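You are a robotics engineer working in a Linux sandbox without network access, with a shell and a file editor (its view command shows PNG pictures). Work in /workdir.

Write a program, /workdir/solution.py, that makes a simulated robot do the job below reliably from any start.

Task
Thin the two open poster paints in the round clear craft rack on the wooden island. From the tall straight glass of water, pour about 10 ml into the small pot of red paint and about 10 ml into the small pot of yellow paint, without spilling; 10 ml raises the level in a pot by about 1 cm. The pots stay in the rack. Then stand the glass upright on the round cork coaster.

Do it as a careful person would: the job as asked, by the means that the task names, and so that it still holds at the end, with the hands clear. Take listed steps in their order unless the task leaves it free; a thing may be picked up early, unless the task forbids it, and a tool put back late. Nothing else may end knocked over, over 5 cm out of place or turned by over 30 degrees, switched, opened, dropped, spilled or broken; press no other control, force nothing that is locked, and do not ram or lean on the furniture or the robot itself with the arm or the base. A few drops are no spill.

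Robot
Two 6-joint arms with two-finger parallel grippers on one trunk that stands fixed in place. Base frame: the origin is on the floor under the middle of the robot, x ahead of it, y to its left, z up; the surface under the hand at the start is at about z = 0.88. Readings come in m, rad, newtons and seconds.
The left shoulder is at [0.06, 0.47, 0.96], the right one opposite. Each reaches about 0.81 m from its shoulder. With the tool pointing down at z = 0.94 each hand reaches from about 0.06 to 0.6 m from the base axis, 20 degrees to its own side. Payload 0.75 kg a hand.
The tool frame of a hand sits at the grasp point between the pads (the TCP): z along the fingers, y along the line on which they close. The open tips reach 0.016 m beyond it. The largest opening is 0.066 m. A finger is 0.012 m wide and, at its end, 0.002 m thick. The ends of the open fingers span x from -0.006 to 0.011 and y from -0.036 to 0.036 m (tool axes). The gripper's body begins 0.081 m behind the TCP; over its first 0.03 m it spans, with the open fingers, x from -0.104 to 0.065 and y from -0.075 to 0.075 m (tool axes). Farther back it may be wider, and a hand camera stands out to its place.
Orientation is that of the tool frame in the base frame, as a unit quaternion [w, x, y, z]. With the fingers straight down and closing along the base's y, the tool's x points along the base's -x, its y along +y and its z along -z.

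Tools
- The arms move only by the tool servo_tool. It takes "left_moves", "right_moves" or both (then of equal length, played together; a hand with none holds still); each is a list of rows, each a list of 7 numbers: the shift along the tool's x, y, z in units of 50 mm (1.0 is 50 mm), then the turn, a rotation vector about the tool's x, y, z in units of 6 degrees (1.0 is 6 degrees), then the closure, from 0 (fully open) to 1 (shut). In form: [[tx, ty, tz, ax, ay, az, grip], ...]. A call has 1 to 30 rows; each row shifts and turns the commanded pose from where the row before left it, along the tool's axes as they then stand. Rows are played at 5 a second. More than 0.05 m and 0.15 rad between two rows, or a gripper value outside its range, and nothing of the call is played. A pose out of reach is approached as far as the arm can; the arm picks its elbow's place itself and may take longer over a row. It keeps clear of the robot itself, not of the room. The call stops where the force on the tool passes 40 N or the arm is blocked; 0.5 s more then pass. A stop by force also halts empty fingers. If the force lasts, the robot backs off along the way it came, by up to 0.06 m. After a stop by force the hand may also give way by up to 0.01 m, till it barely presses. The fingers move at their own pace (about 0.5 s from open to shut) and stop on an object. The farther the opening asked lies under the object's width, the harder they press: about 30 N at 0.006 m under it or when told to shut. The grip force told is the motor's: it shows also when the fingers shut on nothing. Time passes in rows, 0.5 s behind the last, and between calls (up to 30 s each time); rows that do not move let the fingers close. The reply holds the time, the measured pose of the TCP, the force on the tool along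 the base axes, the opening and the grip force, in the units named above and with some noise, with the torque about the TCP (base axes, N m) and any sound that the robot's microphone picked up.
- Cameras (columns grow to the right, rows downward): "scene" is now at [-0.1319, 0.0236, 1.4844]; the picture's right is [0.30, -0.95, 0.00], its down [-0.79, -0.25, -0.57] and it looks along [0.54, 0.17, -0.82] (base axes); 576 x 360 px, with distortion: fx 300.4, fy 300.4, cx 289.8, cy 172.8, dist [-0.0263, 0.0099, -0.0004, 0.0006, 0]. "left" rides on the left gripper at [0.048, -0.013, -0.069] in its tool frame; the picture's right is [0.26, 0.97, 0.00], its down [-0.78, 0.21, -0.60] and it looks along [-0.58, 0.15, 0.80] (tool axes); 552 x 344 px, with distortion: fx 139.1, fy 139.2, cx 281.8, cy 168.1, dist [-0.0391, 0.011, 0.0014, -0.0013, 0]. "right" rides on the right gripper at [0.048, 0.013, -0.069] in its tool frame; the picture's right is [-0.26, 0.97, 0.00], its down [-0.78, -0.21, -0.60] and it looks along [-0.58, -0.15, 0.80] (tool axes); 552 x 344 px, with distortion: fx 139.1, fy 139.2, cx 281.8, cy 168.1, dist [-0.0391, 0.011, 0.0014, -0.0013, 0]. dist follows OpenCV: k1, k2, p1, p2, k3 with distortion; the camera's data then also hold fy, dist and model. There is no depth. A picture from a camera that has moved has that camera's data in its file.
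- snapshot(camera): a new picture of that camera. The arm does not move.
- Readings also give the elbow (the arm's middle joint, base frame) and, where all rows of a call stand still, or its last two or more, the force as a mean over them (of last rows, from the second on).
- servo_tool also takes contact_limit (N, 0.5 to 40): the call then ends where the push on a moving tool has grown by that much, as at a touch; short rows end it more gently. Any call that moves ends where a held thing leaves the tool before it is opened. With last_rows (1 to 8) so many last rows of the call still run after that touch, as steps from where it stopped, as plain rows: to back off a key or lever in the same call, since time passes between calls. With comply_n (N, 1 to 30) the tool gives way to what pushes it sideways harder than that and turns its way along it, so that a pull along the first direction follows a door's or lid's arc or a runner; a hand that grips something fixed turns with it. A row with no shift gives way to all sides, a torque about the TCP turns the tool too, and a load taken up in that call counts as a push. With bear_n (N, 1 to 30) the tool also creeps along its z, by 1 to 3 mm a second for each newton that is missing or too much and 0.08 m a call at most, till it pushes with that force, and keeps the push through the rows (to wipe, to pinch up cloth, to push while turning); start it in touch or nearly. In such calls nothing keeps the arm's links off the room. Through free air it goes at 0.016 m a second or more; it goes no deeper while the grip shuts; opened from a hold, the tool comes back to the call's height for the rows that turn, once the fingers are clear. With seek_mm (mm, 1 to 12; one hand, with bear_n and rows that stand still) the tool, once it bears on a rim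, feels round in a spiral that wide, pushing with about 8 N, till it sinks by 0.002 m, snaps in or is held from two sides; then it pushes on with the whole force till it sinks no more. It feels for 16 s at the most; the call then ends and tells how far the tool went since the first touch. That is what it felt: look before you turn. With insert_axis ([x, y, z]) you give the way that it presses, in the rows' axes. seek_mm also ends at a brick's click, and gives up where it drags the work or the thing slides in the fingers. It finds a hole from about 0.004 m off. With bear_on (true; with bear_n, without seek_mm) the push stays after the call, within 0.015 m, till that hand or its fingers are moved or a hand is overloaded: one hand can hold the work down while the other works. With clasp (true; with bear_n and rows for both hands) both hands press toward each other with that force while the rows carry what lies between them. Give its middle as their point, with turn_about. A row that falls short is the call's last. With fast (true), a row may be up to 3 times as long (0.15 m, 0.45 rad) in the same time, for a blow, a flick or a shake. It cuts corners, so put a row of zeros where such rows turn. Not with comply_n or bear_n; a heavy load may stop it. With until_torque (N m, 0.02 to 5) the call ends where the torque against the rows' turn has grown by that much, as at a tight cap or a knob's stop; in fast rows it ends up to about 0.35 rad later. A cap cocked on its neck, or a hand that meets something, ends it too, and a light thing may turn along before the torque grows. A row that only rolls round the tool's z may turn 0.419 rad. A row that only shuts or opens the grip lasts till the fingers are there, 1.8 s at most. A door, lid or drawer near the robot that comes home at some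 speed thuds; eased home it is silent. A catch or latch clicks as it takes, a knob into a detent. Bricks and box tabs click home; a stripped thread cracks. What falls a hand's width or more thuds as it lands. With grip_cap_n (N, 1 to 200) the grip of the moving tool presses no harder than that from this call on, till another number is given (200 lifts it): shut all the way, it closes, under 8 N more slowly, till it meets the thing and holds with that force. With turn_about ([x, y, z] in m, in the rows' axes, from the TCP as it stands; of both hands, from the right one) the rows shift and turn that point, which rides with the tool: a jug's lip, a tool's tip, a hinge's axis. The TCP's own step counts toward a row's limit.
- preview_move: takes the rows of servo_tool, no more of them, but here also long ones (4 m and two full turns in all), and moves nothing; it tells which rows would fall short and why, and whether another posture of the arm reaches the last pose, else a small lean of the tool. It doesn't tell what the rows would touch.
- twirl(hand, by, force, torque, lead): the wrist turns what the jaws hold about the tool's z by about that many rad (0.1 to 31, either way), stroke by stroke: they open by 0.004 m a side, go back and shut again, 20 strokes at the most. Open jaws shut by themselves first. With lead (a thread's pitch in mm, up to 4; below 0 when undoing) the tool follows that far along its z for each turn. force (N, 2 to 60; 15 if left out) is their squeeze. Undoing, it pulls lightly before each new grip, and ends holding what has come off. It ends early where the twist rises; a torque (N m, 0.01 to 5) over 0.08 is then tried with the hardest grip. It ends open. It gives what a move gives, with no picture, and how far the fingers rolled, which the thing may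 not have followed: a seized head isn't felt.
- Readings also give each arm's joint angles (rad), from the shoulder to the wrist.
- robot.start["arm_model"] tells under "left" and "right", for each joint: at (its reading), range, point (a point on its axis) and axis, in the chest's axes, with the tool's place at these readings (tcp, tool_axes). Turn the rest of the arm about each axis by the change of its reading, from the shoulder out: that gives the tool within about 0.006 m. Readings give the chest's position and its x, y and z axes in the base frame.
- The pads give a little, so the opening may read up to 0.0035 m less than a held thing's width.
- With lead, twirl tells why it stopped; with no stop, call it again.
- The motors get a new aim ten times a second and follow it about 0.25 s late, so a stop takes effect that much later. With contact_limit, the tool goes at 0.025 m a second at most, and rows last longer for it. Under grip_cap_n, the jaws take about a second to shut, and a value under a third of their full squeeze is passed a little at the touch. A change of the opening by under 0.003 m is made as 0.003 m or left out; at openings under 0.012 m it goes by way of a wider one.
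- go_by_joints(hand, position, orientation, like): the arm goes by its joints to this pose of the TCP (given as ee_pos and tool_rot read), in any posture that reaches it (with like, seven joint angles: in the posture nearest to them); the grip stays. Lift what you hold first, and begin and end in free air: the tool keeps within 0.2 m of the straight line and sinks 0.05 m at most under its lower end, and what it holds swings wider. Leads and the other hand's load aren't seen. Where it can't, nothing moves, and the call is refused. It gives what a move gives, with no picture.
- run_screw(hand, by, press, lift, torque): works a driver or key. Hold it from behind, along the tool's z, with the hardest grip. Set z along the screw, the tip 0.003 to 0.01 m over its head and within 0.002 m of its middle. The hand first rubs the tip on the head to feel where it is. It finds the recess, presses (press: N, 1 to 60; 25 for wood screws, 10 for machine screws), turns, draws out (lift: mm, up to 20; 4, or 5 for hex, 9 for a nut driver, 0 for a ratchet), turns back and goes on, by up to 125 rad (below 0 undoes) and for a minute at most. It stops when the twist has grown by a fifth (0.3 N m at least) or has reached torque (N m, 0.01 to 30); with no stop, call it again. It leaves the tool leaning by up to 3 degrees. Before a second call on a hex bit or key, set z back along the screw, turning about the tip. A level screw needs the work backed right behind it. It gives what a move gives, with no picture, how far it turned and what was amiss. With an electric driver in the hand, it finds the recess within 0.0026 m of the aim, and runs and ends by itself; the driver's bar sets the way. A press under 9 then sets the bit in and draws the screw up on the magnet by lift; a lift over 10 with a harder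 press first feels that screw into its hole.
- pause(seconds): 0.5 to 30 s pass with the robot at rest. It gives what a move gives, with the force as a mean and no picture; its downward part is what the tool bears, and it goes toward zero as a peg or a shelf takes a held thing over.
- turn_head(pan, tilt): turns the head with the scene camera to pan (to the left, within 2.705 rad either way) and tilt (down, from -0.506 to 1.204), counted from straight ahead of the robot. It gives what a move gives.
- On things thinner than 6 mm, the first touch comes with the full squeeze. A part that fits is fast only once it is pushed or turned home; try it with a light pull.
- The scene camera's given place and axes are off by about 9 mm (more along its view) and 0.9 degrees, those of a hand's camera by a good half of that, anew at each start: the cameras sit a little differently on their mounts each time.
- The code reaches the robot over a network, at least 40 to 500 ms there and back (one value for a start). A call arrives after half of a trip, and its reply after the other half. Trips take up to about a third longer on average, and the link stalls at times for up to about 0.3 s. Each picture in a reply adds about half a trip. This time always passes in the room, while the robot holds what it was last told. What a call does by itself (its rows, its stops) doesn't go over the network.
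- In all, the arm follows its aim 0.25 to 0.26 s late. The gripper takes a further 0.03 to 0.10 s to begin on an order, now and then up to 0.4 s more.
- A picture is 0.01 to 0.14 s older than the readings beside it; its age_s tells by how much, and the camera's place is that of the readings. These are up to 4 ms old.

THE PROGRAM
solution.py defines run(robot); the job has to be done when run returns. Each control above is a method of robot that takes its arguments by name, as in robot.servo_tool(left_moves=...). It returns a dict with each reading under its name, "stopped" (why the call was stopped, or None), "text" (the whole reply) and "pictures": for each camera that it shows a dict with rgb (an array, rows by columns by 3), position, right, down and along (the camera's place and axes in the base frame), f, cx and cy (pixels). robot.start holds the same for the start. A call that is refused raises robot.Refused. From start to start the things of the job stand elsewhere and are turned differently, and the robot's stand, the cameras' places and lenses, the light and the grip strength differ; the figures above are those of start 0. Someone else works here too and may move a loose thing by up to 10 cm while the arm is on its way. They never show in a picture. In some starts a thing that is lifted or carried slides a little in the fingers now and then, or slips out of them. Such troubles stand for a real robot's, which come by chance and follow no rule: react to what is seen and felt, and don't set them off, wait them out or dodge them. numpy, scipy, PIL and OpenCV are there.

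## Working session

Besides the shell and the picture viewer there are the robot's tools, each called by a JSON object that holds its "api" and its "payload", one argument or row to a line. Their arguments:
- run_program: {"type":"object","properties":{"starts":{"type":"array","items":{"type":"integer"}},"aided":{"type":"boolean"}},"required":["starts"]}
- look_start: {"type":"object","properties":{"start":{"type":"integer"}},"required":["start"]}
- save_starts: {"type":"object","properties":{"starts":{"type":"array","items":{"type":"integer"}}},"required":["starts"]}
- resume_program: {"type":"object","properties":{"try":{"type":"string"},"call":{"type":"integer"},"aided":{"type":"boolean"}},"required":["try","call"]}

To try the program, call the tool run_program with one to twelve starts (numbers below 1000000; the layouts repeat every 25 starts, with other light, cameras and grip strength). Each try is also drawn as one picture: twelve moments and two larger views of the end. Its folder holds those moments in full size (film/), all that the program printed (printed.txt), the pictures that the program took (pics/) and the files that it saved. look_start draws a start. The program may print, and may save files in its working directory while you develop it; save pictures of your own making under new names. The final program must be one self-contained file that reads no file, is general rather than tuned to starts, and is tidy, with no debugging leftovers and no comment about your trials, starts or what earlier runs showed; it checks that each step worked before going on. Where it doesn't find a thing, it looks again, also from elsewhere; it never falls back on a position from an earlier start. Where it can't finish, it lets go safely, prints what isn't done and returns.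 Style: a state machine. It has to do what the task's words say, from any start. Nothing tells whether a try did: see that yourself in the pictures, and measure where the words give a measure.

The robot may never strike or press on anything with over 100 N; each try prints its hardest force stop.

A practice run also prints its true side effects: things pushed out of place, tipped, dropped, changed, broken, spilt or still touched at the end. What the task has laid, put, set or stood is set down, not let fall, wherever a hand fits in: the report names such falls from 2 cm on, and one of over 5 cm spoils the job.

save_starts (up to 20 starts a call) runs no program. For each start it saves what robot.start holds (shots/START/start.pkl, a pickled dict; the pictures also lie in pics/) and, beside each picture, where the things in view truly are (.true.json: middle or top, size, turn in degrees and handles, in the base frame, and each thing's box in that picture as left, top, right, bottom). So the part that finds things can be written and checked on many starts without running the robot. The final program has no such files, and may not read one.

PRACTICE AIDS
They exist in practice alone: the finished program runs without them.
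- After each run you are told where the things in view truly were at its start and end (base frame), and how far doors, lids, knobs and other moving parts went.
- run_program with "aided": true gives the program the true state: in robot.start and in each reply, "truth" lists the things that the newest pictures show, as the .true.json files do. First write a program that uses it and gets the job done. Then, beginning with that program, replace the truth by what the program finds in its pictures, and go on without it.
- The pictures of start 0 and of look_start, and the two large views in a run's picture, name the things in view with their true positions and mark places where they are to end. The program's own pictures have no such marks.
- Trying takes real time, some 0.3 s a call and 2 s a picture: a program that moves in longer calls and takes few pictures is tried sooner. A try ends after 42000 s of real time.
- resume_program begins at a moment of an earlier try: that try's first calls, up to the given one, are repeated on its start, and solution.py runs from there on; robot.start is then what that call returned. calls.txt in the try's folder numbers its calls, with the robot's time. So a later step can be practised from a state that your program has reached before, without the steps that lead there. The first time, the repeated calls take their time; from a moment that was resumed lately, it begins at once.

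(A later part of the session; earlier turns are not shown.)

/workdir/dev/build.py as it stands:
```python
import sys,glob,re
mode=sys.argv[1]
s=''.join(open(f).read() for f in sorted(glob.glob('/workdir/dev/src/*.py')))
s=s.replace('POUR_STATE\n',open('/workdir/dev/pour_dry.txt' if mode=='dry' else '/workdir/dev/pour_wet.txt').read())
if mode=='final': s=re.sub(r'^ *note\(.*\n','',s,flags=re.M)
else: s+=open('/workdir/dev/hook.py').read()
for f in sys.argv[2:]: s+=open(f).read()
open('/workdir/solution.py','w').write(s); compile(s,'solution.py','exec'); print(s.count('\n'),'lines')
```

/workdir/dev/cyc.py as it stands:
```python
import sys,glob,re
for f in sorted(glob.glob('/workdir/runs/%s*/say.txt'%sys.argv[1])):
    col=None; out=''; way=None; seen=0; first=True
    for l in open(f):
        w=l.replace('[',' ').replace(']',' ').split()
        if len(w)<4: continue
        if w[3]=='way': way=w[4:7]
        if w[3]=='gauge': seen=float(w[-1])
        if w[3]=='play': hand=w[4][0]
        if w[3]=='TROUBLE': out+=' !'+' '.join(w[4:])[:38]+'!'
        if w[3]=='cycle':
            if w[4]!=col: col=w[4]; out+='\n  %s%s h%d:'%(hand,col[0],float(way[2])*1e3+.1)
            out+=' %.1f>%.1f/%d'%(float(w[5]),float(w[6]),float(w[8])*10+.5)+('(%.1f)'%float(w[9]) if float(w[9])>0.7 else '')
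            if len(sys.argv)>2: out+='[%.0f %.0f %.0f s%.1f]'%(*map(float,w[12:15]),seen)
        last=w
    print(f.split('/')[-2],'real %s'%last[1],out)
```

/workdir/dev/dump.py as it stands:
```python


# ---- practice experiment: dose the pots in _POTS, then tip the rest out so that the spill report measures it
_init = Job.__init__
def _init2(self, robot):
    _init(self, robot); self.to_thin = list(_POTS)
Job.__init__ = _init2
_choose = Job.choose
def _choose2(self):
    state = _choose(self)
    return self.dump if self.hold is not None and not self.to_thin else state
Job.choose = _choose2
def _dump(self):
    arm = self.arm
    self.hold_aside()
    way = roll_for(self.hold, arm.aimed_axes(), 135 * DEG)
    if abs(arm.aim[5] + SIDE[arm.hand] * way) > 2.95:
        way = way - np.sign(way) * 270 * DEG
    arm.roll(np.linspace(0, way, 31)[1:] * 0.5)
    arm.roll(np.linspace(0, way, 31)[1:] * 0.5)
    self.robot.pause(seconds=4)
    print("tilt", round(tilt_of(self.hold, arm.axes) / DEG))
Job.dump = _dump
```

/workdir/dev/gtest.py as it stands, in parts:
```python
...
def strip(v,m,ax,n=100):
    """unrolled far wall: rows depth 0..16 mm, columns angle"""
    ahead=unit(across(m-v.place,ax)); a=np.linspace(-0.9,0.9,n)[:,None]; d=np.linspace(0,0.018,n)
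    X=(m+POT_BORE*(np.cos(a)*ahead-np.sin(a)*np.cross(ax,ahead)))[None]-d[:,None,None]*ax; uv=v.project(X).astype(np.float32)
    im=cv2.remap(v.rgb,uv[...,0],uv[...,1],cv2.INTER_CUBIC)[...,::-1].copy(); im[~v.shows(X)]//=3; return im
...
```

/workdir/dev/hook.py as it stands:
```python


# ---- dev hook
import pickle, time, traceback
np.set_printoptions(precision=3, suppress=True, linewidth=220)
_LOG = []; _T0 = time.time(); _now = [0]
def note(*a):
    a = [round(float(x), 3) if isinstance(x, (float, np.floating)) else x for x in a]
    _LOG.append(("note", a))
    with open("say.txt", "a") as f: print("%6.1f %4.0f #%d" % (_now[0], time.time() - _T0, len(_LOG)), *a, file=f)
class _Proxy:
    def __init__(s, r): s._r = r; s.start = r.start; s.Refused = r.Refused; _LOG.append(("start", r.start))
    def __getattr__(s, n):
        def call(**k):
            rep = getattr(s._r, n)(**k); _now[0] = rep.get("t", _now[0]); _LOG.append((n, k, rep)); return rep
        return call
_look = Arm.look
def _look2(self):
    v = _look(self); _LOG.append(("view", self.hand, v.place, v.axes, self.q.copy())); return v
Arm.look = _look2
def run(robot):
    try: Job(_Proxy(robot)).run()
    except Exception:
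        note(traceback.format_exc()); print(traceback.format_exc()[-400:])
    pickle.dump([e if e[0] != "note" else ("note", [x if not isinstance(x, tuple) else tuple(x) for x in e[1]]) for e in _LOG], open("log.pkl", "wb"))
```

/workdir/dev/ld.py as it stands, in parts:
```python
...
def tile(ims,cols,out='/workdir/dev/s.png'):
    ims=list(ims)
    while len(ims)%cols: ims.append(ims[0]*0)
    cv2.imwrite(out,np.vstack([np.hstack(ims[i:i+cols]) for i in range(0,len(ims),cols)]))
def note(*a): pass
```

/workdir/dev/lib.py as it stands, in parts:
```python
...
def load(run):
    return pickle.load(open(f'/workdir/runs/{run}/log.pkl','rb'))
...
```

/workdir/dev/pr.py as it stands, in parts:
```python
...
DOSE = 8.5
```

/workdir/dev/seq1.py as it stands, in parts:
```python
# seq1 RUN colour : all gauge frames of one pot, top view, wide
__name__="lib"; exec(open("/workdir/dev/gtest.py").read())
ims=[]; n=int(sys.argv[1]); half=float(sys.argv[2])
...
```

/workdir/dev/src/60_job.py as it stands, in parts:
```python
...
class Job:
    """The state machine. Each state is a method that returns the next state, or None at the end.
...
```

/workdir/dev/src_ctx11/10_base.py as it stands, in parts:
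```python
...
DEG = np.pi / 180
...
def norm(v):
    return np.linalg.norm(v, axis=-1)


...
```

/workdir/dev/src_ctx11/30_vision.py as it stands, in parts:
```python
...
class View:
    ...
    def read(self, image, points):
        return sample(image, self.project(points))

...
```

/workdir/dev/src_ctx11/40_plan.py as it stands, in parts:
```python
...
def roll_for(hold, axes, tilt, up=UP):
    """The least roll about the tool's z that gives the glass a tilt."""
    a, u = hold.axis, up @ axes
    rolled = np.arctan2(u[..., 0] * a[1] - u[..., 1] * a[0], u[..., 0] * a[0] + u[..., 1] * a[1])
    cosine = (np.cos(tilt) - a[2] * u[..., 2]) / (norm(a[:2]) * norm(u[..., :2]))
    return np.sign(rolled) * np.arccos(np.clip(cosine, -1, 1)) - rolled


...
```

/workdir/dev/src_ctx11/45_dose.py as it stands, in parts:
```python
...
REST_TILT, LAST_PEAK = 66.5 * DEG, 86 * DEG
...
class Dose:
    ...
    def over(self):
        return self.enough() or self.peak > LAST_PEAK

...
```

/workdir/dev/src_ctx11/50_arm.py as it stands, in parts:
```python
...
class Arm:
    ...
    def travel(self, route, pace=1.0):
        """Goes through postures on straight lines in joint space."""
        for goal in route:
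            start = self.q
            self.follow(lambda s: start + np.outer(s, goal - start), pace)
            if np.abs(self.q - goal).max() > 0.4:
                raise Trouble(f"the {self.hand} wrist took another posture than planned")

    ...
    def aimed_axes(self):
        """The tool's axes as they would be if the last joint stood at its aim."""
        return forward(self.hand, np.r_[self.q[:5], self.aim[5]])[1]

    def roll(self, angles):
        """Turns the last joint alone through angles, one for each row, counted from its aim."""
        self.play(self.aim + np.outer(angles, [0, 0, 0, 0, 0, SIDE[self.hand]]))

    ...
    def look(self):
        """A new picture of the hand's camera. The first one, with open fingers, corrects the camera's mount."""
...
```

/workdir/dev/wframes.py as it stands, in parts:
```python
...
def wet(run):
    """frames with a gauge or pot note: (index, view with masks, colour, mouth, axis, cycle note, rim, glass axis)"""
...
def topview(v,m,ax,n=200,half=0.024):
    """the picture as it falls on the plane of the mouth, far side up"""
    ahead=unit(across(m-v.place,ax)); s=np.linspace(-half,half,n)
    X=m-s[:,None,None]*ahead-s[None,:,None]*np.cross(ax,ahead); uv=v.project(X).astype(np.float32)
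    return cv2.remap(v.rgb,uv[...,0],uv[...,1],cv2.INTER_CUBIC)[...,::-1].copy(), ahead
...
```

{"api": "run_program", "payload": {
  "starts": [141,142,143,144,145,146,147,149,152,155,156,181],
  "aided": true
}}

```text
start 141: the program ran to its end; ended at 229 s after 120 calls; force stops 0; side effects: highball tipped; spilled 69 ml or g; spilled 8 ml, which were soaked up; highball is still touched; something was spilt; picture: runs/030_start141/film.png
truly, at the start (base frame, m): tall glass middle [0.36, -0.232, 0.955], turned -8.0 degrees; poster paint pot middle [0.432, 0.108, 0.92], turned -90.0 degrees; poster paint pot middle [0.447, -0.03, 0.92], turned -90.0 degrees; coaster middle [0.714, -0.278, 0.883], turned -136.0 degrees; paint pot lid middle [0.35, 0.31, 0.886], turned -90.0 degrees; art brush middle [0.519, -0.067, 0.967], turned -90.0 degrees; paint pot lid middle [0.423, 0.013, 0.951], turned -90.0 degrees; wooden craft stick middle [0.497, -0.023, 0.983], turned -90.0 degrees; paint pot lid middle [0.35, 0.25, 0.886], turned -90.0 degrees; wooden craft stick middle [0.508, -0.024, 0.983], turned -90.0 degrees; wooden craft stick middle [0.519, -0.025, 0.984], turned -90.0 degrees; wooden craft stick middle [0.53, -0.025, 0.984], turned -90.0 degrees; poster paint pot middle [0.423, 0.013, 0.92], turned -90.0 degrees; paint pot lid middle [0.464, 0.03, 0.951], turned -90.0 degrees; paint pot lid middle [0.416, 0.06, 0.951], turned -90.0 degrees; poster paint pot middle [0.464, 0.03, 0.92], turned -90.0 degrees
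truly, at the end (base frame, m): tall glass middle [0.421, 0.459, 1.208], turned -51.0 degrees; poster paint pot middle [0.432, 0.108, 0.92], turned -90.0 degrees; poster paint pot middle [0.447, -0.03, 0.92], turned -90.0 degrees; coaster middle [0.714, -0.278, 0.883], turned -136.0 degrees; paint pot lid middle [0.35, 0.31, 0.886], turned -90.0 degrees; paint pot lid middle [0.35, 0.25, 0.886], turned -90.0 degrees; glue cap middle [0.518, 0.138, 1.029], turned -90.0 degrees; fringed hand towel middle [0.688, 0.343, 0.893], its own corners [[0.587, 0.506, 0.882], [0.592, 0.506, 0.886], [0.601, 0.498, 0.894], [0.6, 0.498, 0.898]], 15% lying open; craft glue bottle middle [0.518, 0.138, 0.954], turned -90.0 degrees
The red paint has got about 8.3 ml.
tilt 134

start 142: the program ran to its end; ended at 230 s after 110 calls; force stops 0; side effects: highball tipped; spilled 85 ml or g; spilled 12 ml, which were soaked up; highball is still touched; something was spilt; picture: runs/030_start142/film.png
truly, at the start (base frame, m): tall glass middle [0.349, -0.183, 0.955], turned 106.0 degrees; poster paint pot middle [0.374, 0.215, 0.92], turned 1.0 degrees; poster paint pot middle [0.36, 0.07, 0.92], turned -90.0 degrees; coaster middle [0.5, -0.088, 0.883], turned -95.0 degrees; paint pot lid middle [0.329, 0.16, 0.951], turned -90.0 degrees; paint pot lid middle [0.336, 0.113, 0.951], turned -90.0 degrees; glue cap middle [0.437, 0.17, 1.029], turned -90.0 degrees; paint pot lid middle [0.378, 0.13, 0.951], turned -90.0 degrees; wooden craft stick middle [0.41, 0.077, 0.983], turned -90.0 degrees; glue cap middle [0.431, 0.238, 1.029], turned -90.0 degrees; wooden craft stick middle [0.421, 0.076, 0.983], turned -90.0 degrees; glue cap middle [0.467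, 0.131, 1.023], turned -90.0 degrees; wooden craft stick middle [0.432, 0.075, 0.984], turned -90.0 degrees; poster paint pot middle [0.329, 0.16, 0.92], turned -90.0 degrees; poster paint pot middle [0.336, 0.113, 0.92], turned -90.0 degrees; art brush middle [0.432, 0.033, 0.967], turned -90.0 degrees
truly, at the end (base frame, m): tall glass middle [0.413, 0.448, 1.203], turned 179.0 degrees; poster paint pot middle [0.374, 0.215, 0.92], turned 1.0 degrees; poster paint pot middle [0.36, 0.07, 0.92], turned -90.0 degrees; coaster middle [0.5, -0.088, 0.883], turned -95.0 degrees; glue cap middle [0.431, 0.238, 1.029], turned -90.0 degrees; paint pot lid middle [0.35, 0.41, 0.886], turned -90.0 degrees; paint pot lid middle [0.35, 0.35, 0.886], turned -90.0 degrees; craft glue bottle middle [0.431, 0.238, 0.954], turned -90.0 degrees; glue cap middle [0.437, 0.17, 1.029], turned -90.0 degrees; tacky glue bottle middle [0.437, 0.17, 0.956], turned -90.0 degrees; glue cap middle [0.467, 0.131, 1.023], turned -90.0 degrees; paint pot lid middle [0.329, 0.16, 0.951], turned -90.0 degrees; fringed hand towel middle [0.688, 0.443, 0.893], its own corners [[0.587, 0.606, 0.882], [0.592, 0.606, 0.886], [0.602, 0.598, 0.894], [0.6, 0.598, 0.898]], 15% lying open; paint pot lid middle [0.378, 0.13, 0.951], turned -90.0 degrees; craft turntable middle [0.451, 0.144, 0.928], turned to -0.0 degrees (shut 0.0, open 360.0); paper glue bottle middle [0.467, 0.131, 0.953], turned -90.0 degrees
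truly, parts that move: craft turntable turns from 0 (shut) to 360 (open) degrees: -0 at the start, -0 to -0 on the way, -0 at the end
The red paint has got about 9.2 ml.
tilt 133

start 143: the program ran to its end; ended at 129 s after 63 calls; force stops 0; side effects: highball tipped; spilled 97 ml or g; highball is still touched; something was spilt; picture: runs/030_start143/film.png
truly, at the start (base frame, m): tall glass middle [0.361, -0.31, 0.955], turned 104.0 degrees; poster paint pot middle [0.378, 0.015, 0.92], turned -90.0 degrees; poster paint pot middle [0.393, -0.123, 0.92], turned -90.0 degrees; coaster middle [0.6, -0.347, 0.883], turned -179.0 degrees; art brush middle [0.465, -0.16, 0.967], turned -90.0 degrees; wooden craft stick middle [0.443, -0.116, 0.983], turned -90.0 degrees; wooden craft stick middle [0.454, -0.117, 0.983], turned -90.0 degrees; wooden craft stick middle [0.465, -0.118, 0.984], turned -90.0 degrees; wooden craft stick middle [0.476, -0.118, 0.984], turned -90.0 degrees; paint pot lid middle [0.369, -0.08, 0.951], turned -90.0 degrees; paint pot lid middle [0.41, -0.063, 0.951], turned -90.0 degrees; poster paint pot middle [0.369, -0.08, 0.92], turned -90.0 degrees; paint pot lid middle [0.35, 0.31, 0.886], turned -90.0 degrees; glue cap middle [0.5, -0.062, 1.023], turned -90.0 degrees; paint pot lid middle [0.362, -0.033, 0.951], turned -90.0 degrees; green pencil middle [0.51, -0.1, 0.971], turned -90.0 degrees
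truly, at the end (base frame, m): tall glass middle [0.441, -0.455, 1.2], turned 160.0 degrees; poster paint pot middle [0.378, 0.015, 0.92], turned -90.0 degrees; poster paint pot middle [0.393, -0.123, 0.92], turned -90.0 degrees; coaster middle [0.6, -0.347, 0.883], turned -179.0 degrees; art brush middle [0.465, -0.16, 0.967], turned -90.0 degrees; paint pot lid middle [0.35, 0.31, 0.886], turned -90.0 degrees; wooden craft stick middle [0.465, -0.118, 0.984], turned -90.0 degrees; wooden craft stick middle [0.454, -0.117, 0.983], turned -90.0 degrees; wooden craft stick middle [0.476, -0.118, 0.984], turned -90.0 degrees; wooden craft stick middle [0.443, -0.116, 0.982], turned -90.0 degrees; paint pot lid middle [0.35, 0.25, 0.886], turned -90.0 degrees; green pencil middle [0.524, -0.105, 0.968], turned -90.0 degrees; green pencil middle [0.51, -0.1, 0.971], turned -90.0 degrees; glue cap middle [0.5, -0.062, 1.023], turned -90.0 degrees; champagne flute middle [0.798, -0.269, 1.023], turned -90.0 degrees
truly, parts that move: craft turntable turns from 0 (shut) to 360 (open) degrees: -0 at the start, -0 to -0 on the way, -0 at the end
The red paint has got about 9.4 ml.
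tilt 134

start 144: the program ran to its end; ended at 131 s after 65 calls; force stops 0; side effects: highball tipped; spilled 107 ml or g; highball is still touched; something was spilt; picture: runs/030_start144/film.png
truly, at the start (base frame, m): tall glass middle [0.362, -0.16, 0.955], turned 89.0 degrees; poster paint pot middle [0.438, 0.058, 0.92], turned -90.0 degrees; poster paint pot middle [0.453, -0.08, 0.92], turned -90.0 degrees; coaster middle [0.63, -0.269, 0.883], turned -96.0 degrees; paint pot lid middle [0.429, -0.037, 0.951], turned -90.0 degrees; wooden craft stick middle [0.503, -0.073, 0.983], turned -90.0 degrees; art brush middle [0.525, -0.117, 0.967], turned -90.0 degrees; wooden craft stick middle [0.514, -0.074, 0.983], turned -90.0 degrees; wooden craft stick middle [0.525, -0.075, 0.984], turned -90.0 degrees; paint pot lid middle [0.422, 0.01, 0.951], turned -90.0 degrees; poster paint pot middle [0.429, -0.037, 0.92], turned -90.0 degrees; paint pot lid middle [0.47, -0.02, 0.951], turned -90.0 degrees; wooden craft stick middle [0.536, -0.075, 0.984], turned -90.0 degrees; poster paint pot middle [0.422, 0.01, 0.92], turned -90.0 degrees; poster paint pot middle [0.47, -0.02, 0.92], turned -90.0 degrees; glue cap middle [0.53, 0.02, 1.029], turned -90.0 degrees
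truly, at the end (base frame, m): tall glass middle [0.443, -0.451, 1.194], turned -178.0 degrees; poster paint pot middle [0.438, 0.058, 0.92], turned -90.0 degrees; poster paint pot middle [0.453, -0.08, 0.92], turned -90.0 degrees; coaster middle [0.63, -0.269, 0.883], turned -96.0 degrees; art brush middle [0.525, -0.117, 0.967], turned -90.0 degrees; paint pot lid middle [0.3, 0.26, 0.886], turned -90.0 degrees; wooden craft stick middle [0.503, -0.073, 0.983], turned -90.0 degrees; wooden craft stick middle [0.514, -0.074, 0.983], turned -90.0 degrees; wooden craft stick middle [0.525, -0.075, 0.984], turned -90.0 degrees
truly, parts that move: craft turntable turns from 0 (shut) to 360 (open) degrees: -0 at the start, -0 to -0 on the way, -0 at the end
The red paint has got about 9.5 ml.
tilt 123

start 145: the program ran to its end; ended at 148 s after 65 calls; force stops 0; side effects: highball tipped; spilled 88 ml or g; highball is still touched; something was spilt; picture: runs/030_start145/film.png
truly, at the start (base frame, m): tall glass middle [0.345, -0.248, 0.955], turned -131.0 degrees; poster paint pot middle [0.378, 0.039, 0.92], turned -90.0 degrees; poster paint pot middle [0.393, -0.099, 0.92], turned -90.0 degrees; coaster middle [0.617, -0.313, 0.883], turned 11.0 degrees; art brush middle [0.465, -0.136, 0.967], turned -90.0 degrees; wooden craft stick middle [0.443, -0.092, 0.983], turned -90.0 degrees; wooden craft stick middle [0.454, -0.093, 0.983], turned -90.0 degrees; wooden craft stick middle [0.465, -0.094, 0.984], turned -90.0 degrees; wooden craft stick middle [0.476, -0.094, 0.984], turned -90.0 degrees; paint pot lid middle [0.35, 0.31, 0.886], turned -90.0 degrees; paint pot lid middle [0.369, -0.056, 0.951], turned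 -90.0 degrees; paint pot lid middle [0.41, -0.039, 0.951], turned -90.0 degrees; poster paint pot middle [0.369, -0.056, 0.92], turned -90.0 degrees; paint pot lid middle [0.35, 0.25, 0.886], turned -90.0 degrees; green pencil middle [0.51, -0.076, 0.971], turned -90.0 degrees; glue cap middle [0.5, -0.038, 1.023], turned -90.0 degrees
truly, at the end (base frame, m): tall glass middle [0.438, -0.452, 1.187], turned 70.0 degrees; poster paint pot middle [0.378, 0.039, 0.92], turned -90.0 degrees; poster paint pot middle [0.393, -0.099, 0.92], turned -90.0 degrees; coaster middle [0.617, -0.313, 0.883], turned 11.0 degrees; art brush middle [0.465, -0.136, 0.967], turned -90.0 degrees; paint pot lid middle [0.35, 0.31, 0.886], turned -90.0 degrees; paint pot lid middle [0.35, 0.25, 0.886], turned -90.0 degrees; wooden craft stick middle [0.454, -0.093, 0.983], turned -90.0 degrees; wooden craft stick middle [0.465, -0.094, 0.984], turned -90.0 degrees; wooden craft stick middle [0.443, -0.092, 0.982], turned -90.0 degrees; wooden craft stick middle [0.476, -0.094, 0.984], turned -90.0 degrees
truly, parts that move: craft turntable turns from 0 (shut) to 360 (open) degrees: -0 at the start, -0 to -0 on the way, -0 at the end
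The red paint has got about 10.4 ml.
tilt 118

start 146: the program ran to its end; ended at 224 s after 107 calls; force stops 0; side effects: highball tipped; spilled 91 ml or g; spilled 13 ml, which were soaked up; highball is still touched; something was spilt; picture: runs/030_start146/film.png
truly, at the start (base frame, m): tall glass middle [0.494, -0.047, 0.955], turned -68.0 degrees; poster paint pot middle [0.328, 0.208, 0.92], turned -90.0 degrees; poster paint pot middle [0.343, 0.07, 0.92], turned -90.0 degrees; coaster middle [0.499, -0.172, 0.883], turned 44.0 degrees; paint pot lid middle [0.319, 0.113, 0.951], turned -90.0 degrees; paint pot lid middle [0.312, 0.16, 0.951], turned -90.0 degrees; glue cap middle [0.42, 0.17, 1.029], turned -90.0 degrees; wooden craft stick middle [0.393, 0.077, 0.983], turned -90.0 degrees; paint pot lid middle [0.36, 0.13, 0.951], turned -90.0 degrees; wooden craft stick middle [0.404, 0.076, 0.983], turned -90.0 degrees; glue cap middle [0.414, 0.238, 1.029], turned -90.0 degrees; glue cap middle [0.45, 0.131, 1.023], turned -90.0 degrees; wooden craft stick middle [0.415, 0.075, 0.984], turned -90.0 degrees; wooden craft stick middle [0.426, 0.075, 0.984], turned -90.0 degrees; poster paint pot middle [0.319, 0.113, 0.92], turned -90.0 degrees; poster paint pot middle [0.312, 0.16, 0.92], turned -90.0 degrees
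truly, at the end (base frame, m): tall glass middle [0.421, 0.437, 1.179], turned -1.0 degrees; poster paint pot middle [0.328, 0.208, 0.92], turned -90.0 degrees; poster paint pot middle [0.343, 0.07, 0.92], turned -90.0 degrees; coaster middle [0.499, -0.172, 0.883], turned 44.0 degrees; glue cap middle [0.414, 0.238, 1.029], turned -90.0 degrees; paint pot lid middle [0.35, 0.41, 0.886], turned -90.0 degrees; paint pot lid middle [0.35, 0.35, 0.886], turned -90.0 degrees; craft glue bottle middle [0.414, 0.238, 0.954], turned -90.0 degrees; glue cap middle [0.42, 0.17, 1.029], turned -90.0 degrees; tacky glue bottle middle [0.42, 0.17, 0.956], turned -90.0 degrees; glue cap middle [0.45, 0.131, 1.023], turned -90.0 degrees; fringed hand towel middle [0.688, 0.443, 0.893], its own corners [[0.587, 0.606, 0.882], [0.592, 0.606, 0.886], [0.601, 0.598, 0.894], [0.6, 0.598, 0.898]], 15% lying open; paint pot lid middle [0.312, 0.16, 0.951], turned -90.0 degrees; craft turntable middle [0.434, 0.144, 0.928], turned to -0.0 degrees (shut 0.0, open 360.0); paper glue bottle middle [0.45, 0.131, 0.953], turned -90.0 degrees; paint pot lid middle [0.36, 0.13, 0.951], turned -90.0 degrees
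truly, parts that move: craft turntable turns from 0 (shut) to 360 (open) degrees: -0 at the start, -0 to -0 on the way, -0 at the end
The red paint has got about 8.7 ml.
tilt 134

start 147: the program ran to its end; ended at 149 s after 68 calls; force stops 0; side effects: highball tipped; spilled 88 ml or g; spilled 10 ml, which were soaked up; highball is still touched; something was spilt; picture: runs/030_start147/film.png
truly, at the start (base frame, m): tall glass middle [0.309, -0.003, 0.955], turned 34.0 degrees; poster paint pot middle [0.241, 0.258, 0.92], turned -90.0 degrees; poster paint pot middle [0.256, 0.12, 0.92], turned -90.0 degrees; coaster middle [0.402, -0.189, 0.883], turned 122.0 degrees; wooden craft stick middle [0.306, 0.127, 0.983], turned -90.0 degrees; glue cap middle [0.333, 0.22, 1.029], turned -90.0 degrees; wooden craft stick middle [0.317, 0.126, 0.983], turned -90.0 degrees; glue cap middle [0.363, 0.181, 1.023], turned -90.0 degrees; wooden craft stick middle [0.328, 0.125, 0.984], turned -90.0 degrees; wooden craft stick middle [0.339, 0.125, 0.984], turned -90.0 degrees; art brush middle [0.328, 0.083, 0.967], turned -90.0 degrees; paint pot lid middle [0.232, 0.163, 0.951], turned -90.0 degrees; paint pot lid middle [0.274, 0.18, 0.951], turned -90.0 degrees; paint pot lid middle [0.225, 0.21, 0.951], turned -90.0 degrees; glue cap middle [0.327, 0.288, 1.029], turned -90.0 degrees; green pencil middle [0.373, 0.143, 0.971], turned -90.0 degrees
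truly, at the end (base frame, m): tall glass middle [0.402, 0.428, 1.207], turned -54.0 degrees; poster paint pot middle [0.241, 0.258, 0.92], turned -90.0 degrees; poster paint pot middle [0.256, 0.12, 0.92], turned -90.0 degrees; coaster middle [0.402, -0.189, 0.883], turned 122.0 degrees; glue cap middle [0.327, 0.288, 1.029], turned -90.0 degrees; paint pot lid middle [0.35, 0.46, 0.886], turned -90.0 degrees; glue cap middle [0.333, 0.22, 1.029], turned -90.0 degrees; paint pot lid middle [0.35, 0.4, 0.886], turned -90.0 degrees; craft glue bottle middle [0.327, 0.288, 0.954], turned -90.0 degrees; glue cap middle [0.363, 0.181, 1.023], turned -90.0 degrees; tacky glue bottle middle [0.333, 0.22, 0.956], turned -90.0 degrees; paper glue bottle middle [0.363, 0.181, 0.953], turned -90.0 degrees; craft turntable middle [0.347, 0.194, 0.928], turned to -0.0 degrees (shut 0.0, open 360.0); paint pot lid middle [0.225, 0.21, 0.951], turned -90.0 degrees; green pencil middle [0.373, 0.143, 0.971], turned -90.0 degrees; paint pot lid middle [0.274, 0.18, 0.951], turned -90.0 degrees
truly, parts that move: craft turntable turns from 0 (shut) to 360 (open) degrees: -0 at the start, -0 to -0 on the way, -0 at the end
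The red paint has got about 7.8 ml.
tilt 133

start 149: the program ran to its end; ended at 141 s after 64 calls; force stops 0; side effects: highball tipped; spilled 82 ml or g; spilled 8 ml, which were soaked up; highball is still touched; something was spilt; picture: runs/030_start149/film.png
truly, at the start (base frame, m): tall glass middle [0.441, -0.027, 0.955], turned 92.0 degrees; poster paint pot middle [0.486, 0.269, 0.92], turned -82.0 degrees; poster paint pot middle [0.474, 0.12, 0.92], turned -90.0 degrees; coaster middle [0.469, -0.15, 0.883], turned 43.0 degrees; paint pot lid middle [0.443, 0.21, 0.951], turned -90.0 degrees; paint pot lid middle [0.45, 0.163, 0.951], turned -90.0 degrees; poster paint pot middle [0.443, 0.21, 0.92], turned -90.0 degrees; paint pot lid middle [0.491, 0.18, 0.951], turned -90.0 degrees; poster paint pot middle [0.45, 0.163, 0.92], turned -90.0 degrees; glue cap middle [0.551, 0.22, 1.029], turned -90.0 degrees; wooden craft stick middle [0.524, 0.127, 0.983], turned -90.0 degrees; glue cap middle [0.545, 0.288, 1.029], turned -90.0 degrees; wooden craft stick middle [0.535, 0.126, 0.983], turned -90.0 degrees; poster paint pot middle [0.491, 0.18, 0.92], turned -90.0 degrees; wooden craft stick middle [0.546, 0.125, 0.984], turned -90.0 degrees; glue cap middle [0.581, 0.181, 1.023], turned -90.0 degrees
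truly, at the end (base frame, m): tall glass middle [0.419, 0.449, 1.214], turned -160.0 degrees; poster paint pot middle [0.486, 0.269, 0.92], turned -82.0 degrees; poster paint pot middle [0.474, 0.12, 0.92], turned -90.0 degrees; coaster middle [0.469, -0.15, 0.883], turned 43.0 degrees; glue cap middle [0.545, 0.288, 1.029], turned -90.0 degrees; paint pot lid middle [0.35, 0.46, 0.886], turned -90.0 degrees; paint pot lid middle [0.35, 0.4, 0.886], turned -90.0 degrees; glue cap middle [0.551, 0.22, 1.029], turned -90.0 degrees; craft glue bottle middle [0.545, 0.288, 0.954], turned -90.0 degrees; paint pot lid middle [0.443, 0.21, 0.951], turned -90.0 degrees; tacky glue bottle middle [0.551, 0.22, 0.956], turned -90.0 degrees; glue cap middle [0.581, 0.181, 1.023], turned -90.0 degrees; poster paint pot middle [0.443, 0.21, 0.92], turned -90.0 degrees; paint pot lid middle [0.491, 0.18, 0.951], turned -90.0 degrees; paint pot lid middle [0.45, 0.163, 0.951], turned -90.0 degrees; fringed hand towel middle [0.688, 0.493, 0.893], its own corners [[0.587, 0.656, 0.882], [0.592, 0.656, 0.886], [0.601, 0.648, 0.894], [0.6, 0.648, 0.898]], 15% lying open
truly, parts that move: craft turntable turns from 0 (shut) to 360 (open) degrees: -0 at the start, -0 to -0 on the way, -0 at the end
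The red paint has got about 7.9 ml.
tilt 134

start 152: the program ran to its end; ended at 131 s after 61 calls; force stops 0; side effects: highball tipped; spilled 91 ml or g; highball is still touched; something was spilt; picture: runs/030_start152/film.png
truly, at the start (base frame, m): tall glass middle [0.389, 0.021, 0.955], turned -131.0 degrees; poster paint pot middle [0.414, 0.268, 0.92], turned 80.0 degrees; poster paint pot middle [0.412, 0.12, 0.92], turned -90.0 degrees; coaster middle [0.584, -0.081, 0.883], turned -68.0 degrees; paint pot lid middle [0.381, 0.21, 0.951], turned -90.0 degrees; paint pot lid middle [0.388, 0.163, 0.951], turned -90.0 degrees; glue cap middle [0.483, 0.288, 1.029], turned -90.0 degrees; glue cap middle [0.489, 0.22, 1.029], turned -90.0 degrees; paint pot lid middle [0.429, 0.18, 0.951], turned -90.0 degrees; poster paint pot middle [0.381, 0.21, 0.92], turned -90.0 degrees; poster paint pot middle [0.388, 0.163, 0.92], turned -90.0 degrees; wooden craft stick middle [0.462, 0.127, 0.983], turned -90.0 degrees; wooden craft stick middle [0.473, 0.126, 0.983], turned -90.0 degrees; glue cap middle [0.519, 0.181, 1.023], turned -90.0 degrees; poster paint pot middle [0.429, 0.18, 0.92], turned -90.0 degrees; wooden craft stick middle [0.484, 0.125, 0.984], turned -90.0 degrees
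truly, at the end (base frame, m): tall glass middle [0.431, 0.456, 1.205], turned 54.0 degrees; poster paint pot middle [0.414, 0.268, 0.92], turned 80.0 degrees; poster paint pot middle [0.412, 0.12, 0.92], turned -90.0 degrees; coaster middle [0.584, -0.081, 0.883], turned -68.0 degrees; glue cap middle [0.483, 0.288, 1.029], turned -90.0 degrees; paint pot lid middle [0.45, 0.46, 0.886], turned -90.0 degrees; paint pot lid middle [0.45, 0.4, 0.886], turned -90.0 degrees; craft glue bottle middle [0.483, 0.288, 0.954], turned -90.0 degrees; glue cap middle [0.489, 0.22, 1.029], turned -90.0 degrees; glue cap middle [0.519, 0.181, 1.023], turned -90.0 degrees; tacky glue bottle middle [0.489, 0.22, 0.956], turned -90.0 degrees; paint pot lid middle [0.381, 0.21, 0.951], turned -90.0 degrees; paint pot lid middle [0.429, 0.18, 0.951], turned -90.0 degrees; poster paint pot middle [0.381, 0.21, 0.92], turned -90.0 degrees; craft turntable middle [0.503, 0.194, 0.928], turned to -0.0 degrees (shut 0.0, open 360.0); paper glue bottle middle [0.519, 0.181, 0.953], turned -90.0 degrees
truly, parts that move: craft turntable turns from 0 (shut) to 360 (open) degrees: -0 at the start, -0 to -0 on the way, -0 at the end
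The red paint has got about 8.0 ml.
tilt 134

start 155: the program ran to its end; ended at 651 s after 200 calls; force stops 0; side effects: highball tipped; spilled 105 ml or g; highball was dropped, not set down; something was spilt; picture: runs/030_start155/film.png
truly, at the start (base frame, m): tall glass middle [0.327, -0.089, 0.955], turned -71.0 degrees; poster paint pot middle [0.378, 0.169, 0.92], turned -90.0 degrees; poster paint pot middle [0.393, 0.031, 0.92], turned -90.0 degrees; coaster middle [0.586, -0.15, 0.883], turned -67.0 degrees; paint pot lid middle [0.362, 0.121, 0.951], turned -90.0 degrees; paint pot lid middle [0.369, 0.074, 0.951], turned -90.0 degrees; glue cap middle [0.47, 0.131, 1.029], turned -90.0 degrees; paint pot lid middle [0.411, 0.091, 0.951], turned -90.0 degrees; glue cap middle [0.464, 0.199, 1.029], turned -90.0 degrees; poster paint pot middle [0.362, 0.121, 0.92], turned -90.0 degrees; wooden craft stick middle [0.443, 0.038, 0.983], turned -90.0 degrees; poster paint pot middle [0.369, 0.074, 0.92], turned -90.0 degrees; wooden craft stick middle [0.454, 0.037, 0.983], turned -90.0 degrees; glue cap middle [0.5, 0.092, 1.023], turned -90.0 degrees; wooden craft stick middle [0.465, 0.036, 0.984], turned -90.0 degrees; poster paint pot middle [0.411, 0.091, 0.92], turned -90.0 degrees
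truly, at the end (base frame, m): tall glass middle [0.412, -0.154, 0.911], turned -127.0 degrees; poster paint pot middle [0.378, 0.169, 0.92], turned -90.0 degrees; poster paint pot middle [0.393, 0.031, 0.92], turned -90.0 degrees; coaster middle [0.586, -0.15, 0.883], turned -67.0 degrees; paint pot lid middle [0.35, 0.45, 0.886], turned -90.0 degrees; paint pot lid middle [0.35, 0.51, 0.886], turned -90.0 degrees; glue cap middle [0.464, 0.199, 1.029], turned -90.0 degrees; craft glue bottle middle [0.464, 0.199, 0.954], turned -90.0 degrees; glue cap middle [0.47, 0.131, 1.029], turned -90.0 degrees
truly, parts that move: craft turntable turns from 0 (shut) to 360 (open) degrees: -0 at the start, -0 to -0 on the way, -0 at the end
take: the left arm was stopped: stopped in row 13 (left hand): the held thing left the tool; the commanded pose is now the measured one
recover: the glass is not in the fingers
take: the hand's camera does not show the glass
take: the hand's camera does not show the glass
take: the hand's camera does not show the glass
take: the hand's camera does not show the glass
take: the hand's camera does not show the glass
take: the hand's camera does not show the glass
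take: the hand's camera does not show the glass
take: the hand's camera does not show the glass
take: the hand's camera does not show the glass
take: the hand's camera does not show the glass
take: the hand's camera does not show the glass
take: the hand's camera does not show the glass
take: the hand's camera does not show the glass
take: the hand's camera does not show the glass
take: the hand's camera does not show the glass
take: the hand's camera does not show the glass
take: the hand's camera does not show the glass
Not done: the red paint has not got its 10 ml; the yellow paint has not got its 10 ml; the glass is not on the coaster

start 156: the program ran to its end; ended at 303 s after 173 calls; force stops 0; side effects: highball tipped; spilled 83 ml or g; highball is still touched; something was spilt; picture: runs/030_start156/film.png
truly, at the start (base frame, m): tall glass middle [0.591, -0.107, 0.955], turned -136.0 degrees; poster paint pot middle [0.45, 0.158, 0.92], turned -90.0 degrees; poster paint pot middle [0.465, 0.02, 0.92], turned -90.0 degrees; coaster middle [0.546, -0.25, 0.883], turned 37.0 degrees; paint pot lid middle [0.434, 0.11, 0.951], turned -90.0 degrees; paint pot lid middle [0.441, 0.063, 0.951], turned -90.0 degrees; poster paint pot middle [0.434, 0.11, 0.92], turned -90.0 degrees; paint pot lid middle [0.483, 0.08, 0.951], turned -90.0 degrees; poster paint pot middle [0.441, 0.063, 0.92], turned -90.0 degrees; glue cap middle [0.542, 0.12, 1.029], turned -90.0 degrees; glue cap middle [0.536, 0.188, 1.029], turned -90.0 degrees; wooden craft stick middle [0.515, 0.027, 0.983], turned -90.0 degrees; wooden craft stick middle [0.526, 0.026, 0.983], turned -90.0 degrees; poster paint pot middle [0.483, 0.08, 0.92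], turned -90.0 degrees; wooden craft stick middle [0.537, 0.025, 0.984], turned -90.0 degrees; glue cap middle [0.572, 0.081, 1.023], turned -90.0 degrees
truly, at the end (base frame, m): tall glass middle [0.422, 0.445, 1.186], turned 51.0 degrees; poster paint pot middle [0.45, 0.158, 0.92], turned -90.0 degrees; poster paint pot middle [0.465, 0.02, 0.92], turned -90.0 degrees; coaster middle [0.546, -0.25, 0.883], turned 37.0 degrees; paint pot lid middle [0.5, 0.36, 0.886], turned -90.0 degrees; paint pot lid middle [0.5, 0.3, 0.886], turned -90.0 degrees; glue cap middle [0.536, 0.188, 1.029], turned -90.0 degrees; craft glue bottle middle [0.536, 0.188, 0.954], turned -90.0 degrees; glue cap middle [0.542, 0.12, 1.029], turned -90.0 degrees; paint pot lid middle [0.434, 0.11, 0.951], turned -90.0 degrees; tacky glue bottle middle [0.542, 0.12, 0.956], turned -90.0 degrees; poster paint pot middle [0.434, 0.11, 0.92], turned -90.0 degrees; glue cap middle [0.572, 0.081, 1.023], turned -90.0 degrees; paint pot lid middle [0.483, 0.08, 0.951], turned -90.0 degrees
truly, parts that move: craft turntable turns from 0 (shut) to 360 (open) degrees: -0 at the start, -0 to -0 on the way, -0 at the end
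stand_aside: the place for the glass is too near the table's edge
stand_aside: the place for the glass is too near the table's edge
take: the glass may have been moved
The red paint has got about 8.5 ml.
tilt 134

start 181: the program ran to its end; ended at 282 s after 164 calls; force stops 0; side effects: highball tipped; spilled 96 ml or g; highball is still touched; something was spilt; picture: runs/030_start181/film.png
truly, at the start (base frame, m): tall glass middle [0.591, -0.107, 0.955], turned -136.0 degrees; poster paint pot middle [0.45, 0.158, 0.92], turned -90.0 degrees; poster paint pot middle [0.465, 0.02, 0.92], turned -90.0 degrees; coaster middle [0.546, -0.25, 0.883], turned 37.0 degrees; paint pot lid middle [0.434, 0.11, 0.951], turned -90.0 degrees; paint pot lid middle [0.441, 0.063, 0.951], turned -90.0 degrees; poster paint pot middle [0.434, 0.11, 0.92], turned -90.0 degrees; paint pot lid middle [0.482, 0.08, 0.951], turned -90.0 degrees; poster paint pot middle [0.441, 0.063, 0.92], turned -90.0 degrees; glue cap middle [0.542, 0.12, 1.029], turned -90.0 degrees; glue cap middle [0.536, 0.188, 1.029], turned -90.0 degrees; wooden craft stick middle [0.515, 0.027, 0.983], turned -90.0 degrees; poster paint pot middle [0.482, 0.08, 0.92], turned -90.0 degrees; wooden craft stick middle [0.526, 0.026, 0.983], turned -90.0 degrees; wooden craft stick middle [0.537, 0.025, 0.984], turned -90.0 degrees; glue cap middle [0.572, 0.081, 1.023], turned -90.0 degrees
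truly, at the end (base frame, m): tall glass middle [0.421, 0.443, 1.187], turned 36.0 degrees; poster paint pot middle [0.45, 0.158, 0.92], turned -90.0 degrees; poster paint pot middle [0.465, 0.02, 0.92], turned -90.0 degrees; coaster middle [0.546, -0.25, 0.883], turned 37.0 degrees; paint pot lid middle [0.5, 0.36, 0.886], turned -90.0 degrees; paint pot lid middle [0.5, 0.3, 0.886], turned -90.0 degrees; glue cap middle [0.536, 0.188, 1.029], turned -90.0 degrees; craft glue bottle middle [0.536, 0.188, 0.954], turned -90.0 degrees; glue cap middle [0.542, 0.12, 1.029], turned -90.0 degrees; paint pot lid middle [0.434, 0.11, 0.951], turned -90.0 degrees; tacky glue bottle middle [0.542, 0.12, 0.956], turned -90.0 degrees; poster paint pot middle [0.434, 0.11, 0.92], turned -90.0 degrees; glue cap middle [0.572, 0.081, 1.023], turned -90.0 degrees; paint pot lid middle [0.482, 0.08, 0.951], turned -90.0 degrees
truly, parts that move: craft turntable turns from 0 (shut) to 360 (open) degrees: -0 at the start, -0 to -0 on the way, -0 at the end
stand_aside: the place for the glass is too near the table's edge
stand_aside: the place for the glass is too near the table's edge
The red paint has got about 10.2 ml.
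tilt 134
```

```bash
cd /workdir/dev && cat > truthml.py <<'EOF'
FULL={141:87,142:108,143:106,144:116,145:95,146:113,147:108,149:99,152:97,155:106,156:91,181:104}
REST={'030_start141':77,'030_start142':97,'030_start143':97,'030_start144':107,'030_start145':88,'030_start146':104,'030_start147':98,'030_start149':90,'030_start152':91,'030_start156':83,'030_start181':96}
TRUE={r:FULL[int(r[9:])]-v for r,v in REST.items()}
EOF
python cyc.py 030 | cut -c1-190; cat > tv.py <<'EOF'
__name__="lib"; exec(open("/workdir/dev/gtest.py").read()); exec(open('truthml.py').read())
ims=[]; n=int(sys.argv[2]); k=int(sys.argv[3])
for run in sorted([r for r in TRUE if r.startswith(tuple(sys.argv[1].split(',')))],key=TRUE.get):
    G=[f for f in wet(run) if f['kind']=='gauge' and f['cy']]
    for f in G[-k:]:
        im=topview(f['v'],f['m'],f['ax'],n,0.028)[0]; t='%s T%d d%.1f s%.2f g%.1f'%(run[9:],TRUE[run],f['cy'][3],f['cy'][5],f['cy'][6])
        cv2.putText(im,t,(2,14),0,.5,(255,255,255),3); cv2.putText(im,t,(2,14),0,.5,(0,0,0),1); ims.append(im)
tile(ims,6)
EOF
python tv.py 030 240 3
```

```text
030_start141 real 1906 
  lr h15: 70.5>11.0/0 72.7>10.8/0 74.9>10.7/1 77.1>10.7/0 79.2>8.2/0(2.4) 79.4>7.3/0(3.9) 79.4>7.3/0(4.4) 80.1>7.9/0(5.1) 80.5>6.9/0(4.3) 81.6>3.6/3(7.0) 81.3>3.6/8(8.3)
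030_start142 real 1444 
  lr h24: 70.5>10.1/0 72.7>10.3/0 74.9>10.0/0 77.1>8.1/0(1.5) 77.5>5.2/0(4.4) 77.7>4.8/5(6.9) 77.5>4.1/11(9.2)
030_start143 real 971 
  rr h18: 70.5>10.4/0 72.7>10.4/0 74.9>10.4/0 77.1>10.0/0 79.1>5.0/2(5.2) 78.2>0.0/8(9.4)
030_start144 real 1509 
  rr h18: 70.5>10.6/0 72.7>10.6/0 74.9>10.8/0 77.1>8.1/1(1.8) 77.8>4.0/1(5.7) 77.0>3.1/1(7.1) 77.2>0.0/9(9.5)
030_start145 real 1591 
  rr h18: 70.5>9.1/0 72.7>9.3/1 74.9>9.2/0 77.1>7.7/0(0.9) 78.0>3.0/7(6.7) 77.4>0.0/10(10.4)
030_start146 real 1717 
  lr h12: 70.5>10.0/0 72.7>10.1/0 74.9>10.2/0 77.1>9.4/1 78.8>5.7/2(4.0) 78.7>4.9/6(7.2) 78.1>4.3/8(8.7)
030_start147 real 1394 
  lr h18: 70.5>10.8/0 72.7>10.7/0 74.9>10.4/0 77.1>8.7/0(1.7) 77.7>5.2/0(5.1) 77.3>4.0/3(6.8) 76.8>3.6/4(7.3) 77.4>3.5/6(7.8)
030_start149 real 1367 
  lr h27: 70.5>10.1/0 72.7>9.3/0 74.3>9.1/1(1.1) 75.0>9.4/1(1.1) 76.1>8.2/1(2.1) 76.7>6.3/0(3.8) 76.6>7.2/3(5.7) 76.6>7.2/4(6.8) 77.0>7.4/5(7.9)
030_start152 real 1219 
  lr h18: 70.5>10.0/0 72.7>10.0/0 74.9>10.2/0 77.1>9.9/0 79.3>6.0/1(3.5) 78.9>6.3/5(6.6) 79.0>5.8/5(8.0)
030_start155 real 1592  !the left arm was stopped: stopped in r! !the glass is not in the fingers! !the hand's camera does not show the gl! !the hand's camera does not show the gl! !the hand
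030_start156 real 1506  !the place for the glass is too near th! !the place for the glass is too near th! !the glass may have been moved!
  lr h18: 70.5>9.7/0 72.7>9.8/0 74.9>9.7/0 77.1>9.2/0 78.8>6.5/1(3.0) 78.7>3.8/4(6.1) 78.1>3.8/6(7.4) 78.1>3.5/8(8.5)
030_start181 real 1583  !the place for the glass is too near th! !the place for the glass is too near th!
  lr h15: 70.5>10.1/0 72.7>10.1/1 74.9>10.1/1 77.1>7.5/1(1.9) 77.6>5.7/2(4.7) 77.6>4.9/5(6.9) 77.6>0.0/10(10.2)
```

View /workdir/dev/s.png

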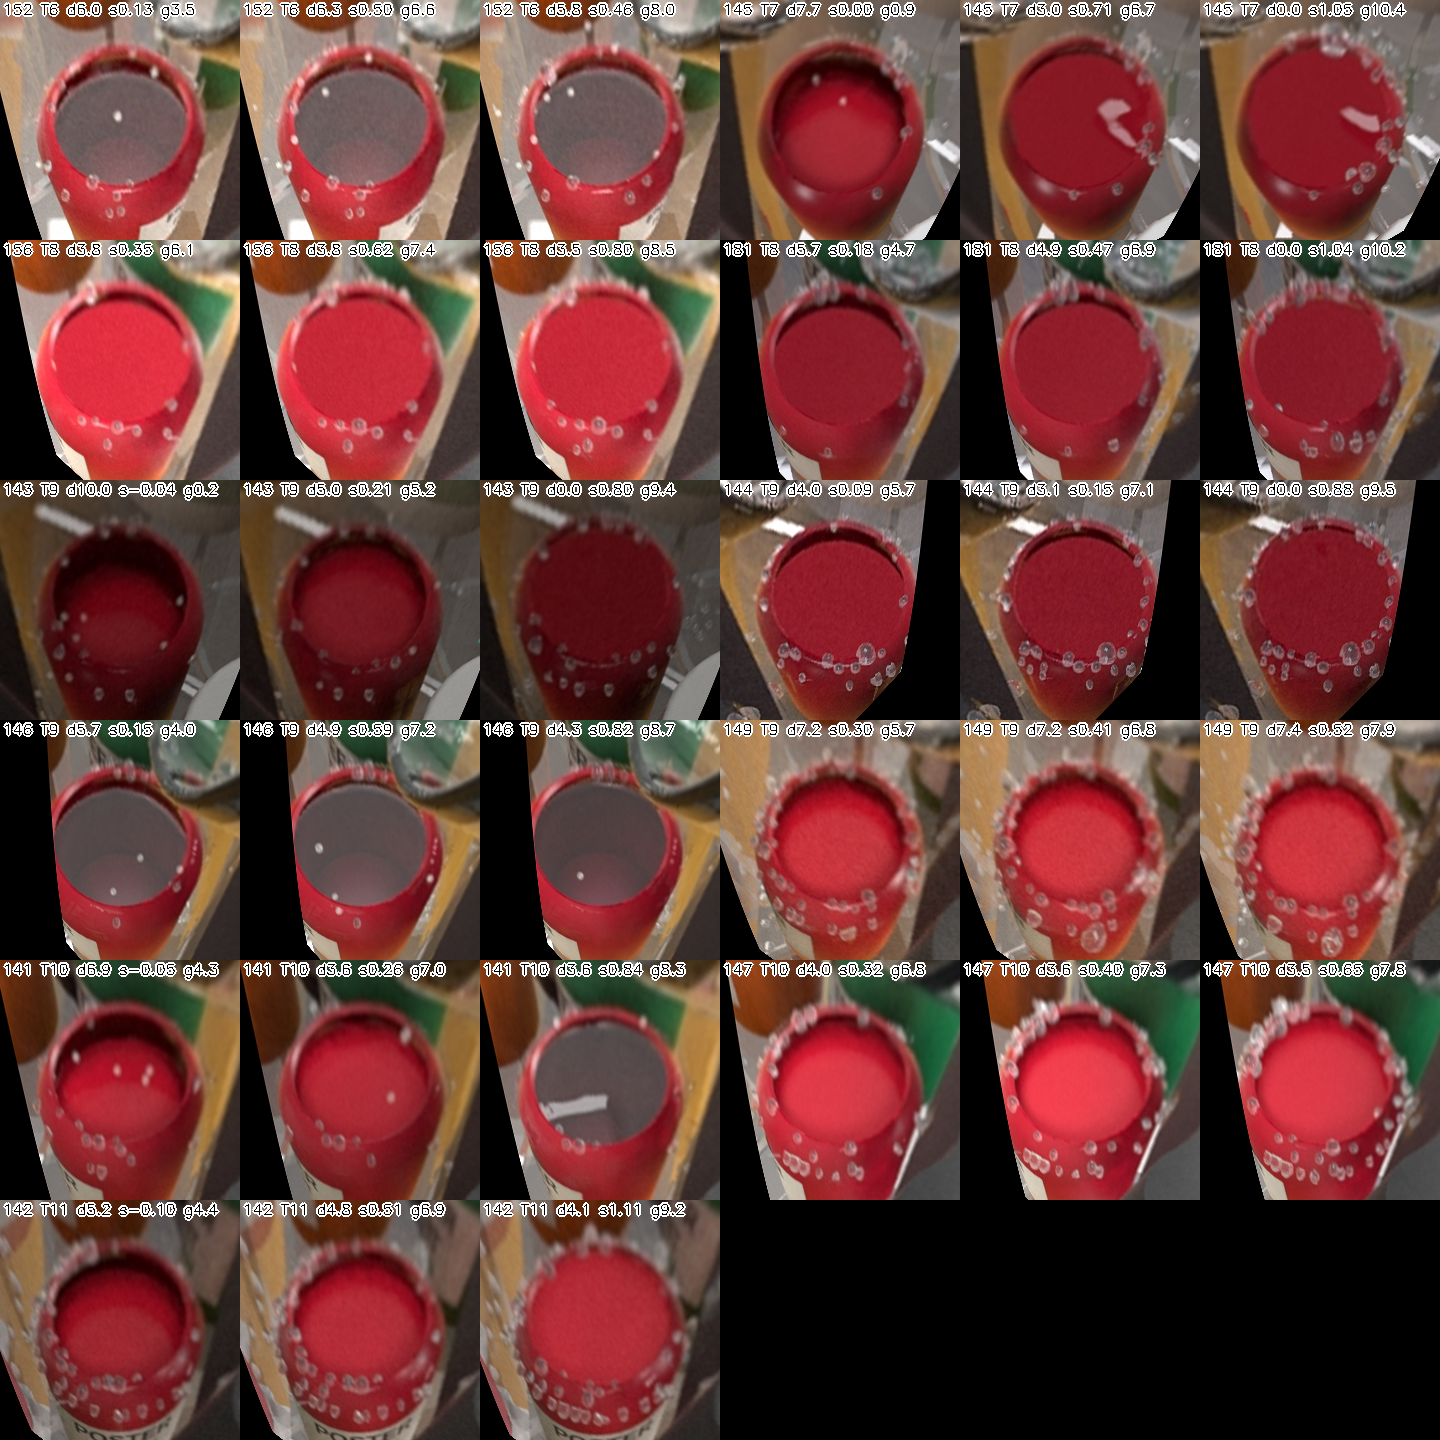

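```bash
cd /workdir/dev && cat > mkexp.py <<'EOF'
# mkexp.py "141:y!,143:r8.5,..." : per-start experiment settings, keyed by the start's first readings
import sys,pickle,glob
cfg={}
for item in sys.argv[1].split(','):
    s,c=item.split(':'); f=sorted(glob.glob('/workdir/runs/*_start%s/log.pkl'%s))[-1]
    st=pickle.load(open(f,'rb'))[0][1]; key=list(st['pictures']['scene']['position'])+[st['pictures']['scene']['f']/100]
    cfg[int(s)]=([float(k) for k in key],{'r':'red','y':'yellow'}[c[0]],c.endswith('!'),float(c[1:].strip('!') or 0))
open('pe.py','w').write('_CFG = %r\n'%cfg+'''
def _init3(self, robot):
    global DOSE
    _init(self, robot); p = robot.start["pictures"]["scene"]; key = np.r_[p["position"], p["f"] / 100]
    s = min(_CFG, key=lambda s: norm(key - _CFG[s][0])); _, colour, self._over, dose = _CFG[s]
    self.to_thin = [colour]; DOSE = dose or DOSE; print("experiment", s, colour, self._over, DOSE)
Job.__init__ = _init3
_rise = Job.rise
def _rise2(self):
    dose = self.to_thin and self.doses.get(self.to_thin[0])
    if self._over and dose and dose.over():
        self._over = False
        for more in (0.6, 1.0, 1.4):
            peak = dose.peak + more * DEG
            tilts = np.r_[np.arange(peak, REST_TILT, -2.1 * DEG)[::-1], np.arange(peak, REST_TILT, -6 * DEG), REST_TILT]
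            self.arm.roll(roll_for(self.hold, self.arm.aimed_axes(), tilts, self.pot_up))
            self.arm.look(); note("extra", more)
    _rise(self)
Job.rise = _rise2
_aside = Job.hold_aside
def _dump2(self):
    def aside():
        _aside(self)
        if self.arm.hand == "left":
            self.arm.travel([np.r_[-1.65, self.arm.q[1:]]], 0.7)
    self.hold_aside = aside
    _dump(self)
Job.dump = _dump2
''')
EOF
python mkexp.py "143:r!,144:r!,145:r!,141:y!,142:y!,146:y!,147:y,149:y,152:y,155:y,156:y,181:y" && python build.py wet dump.py pe.py
```

```text
1814 lines
```

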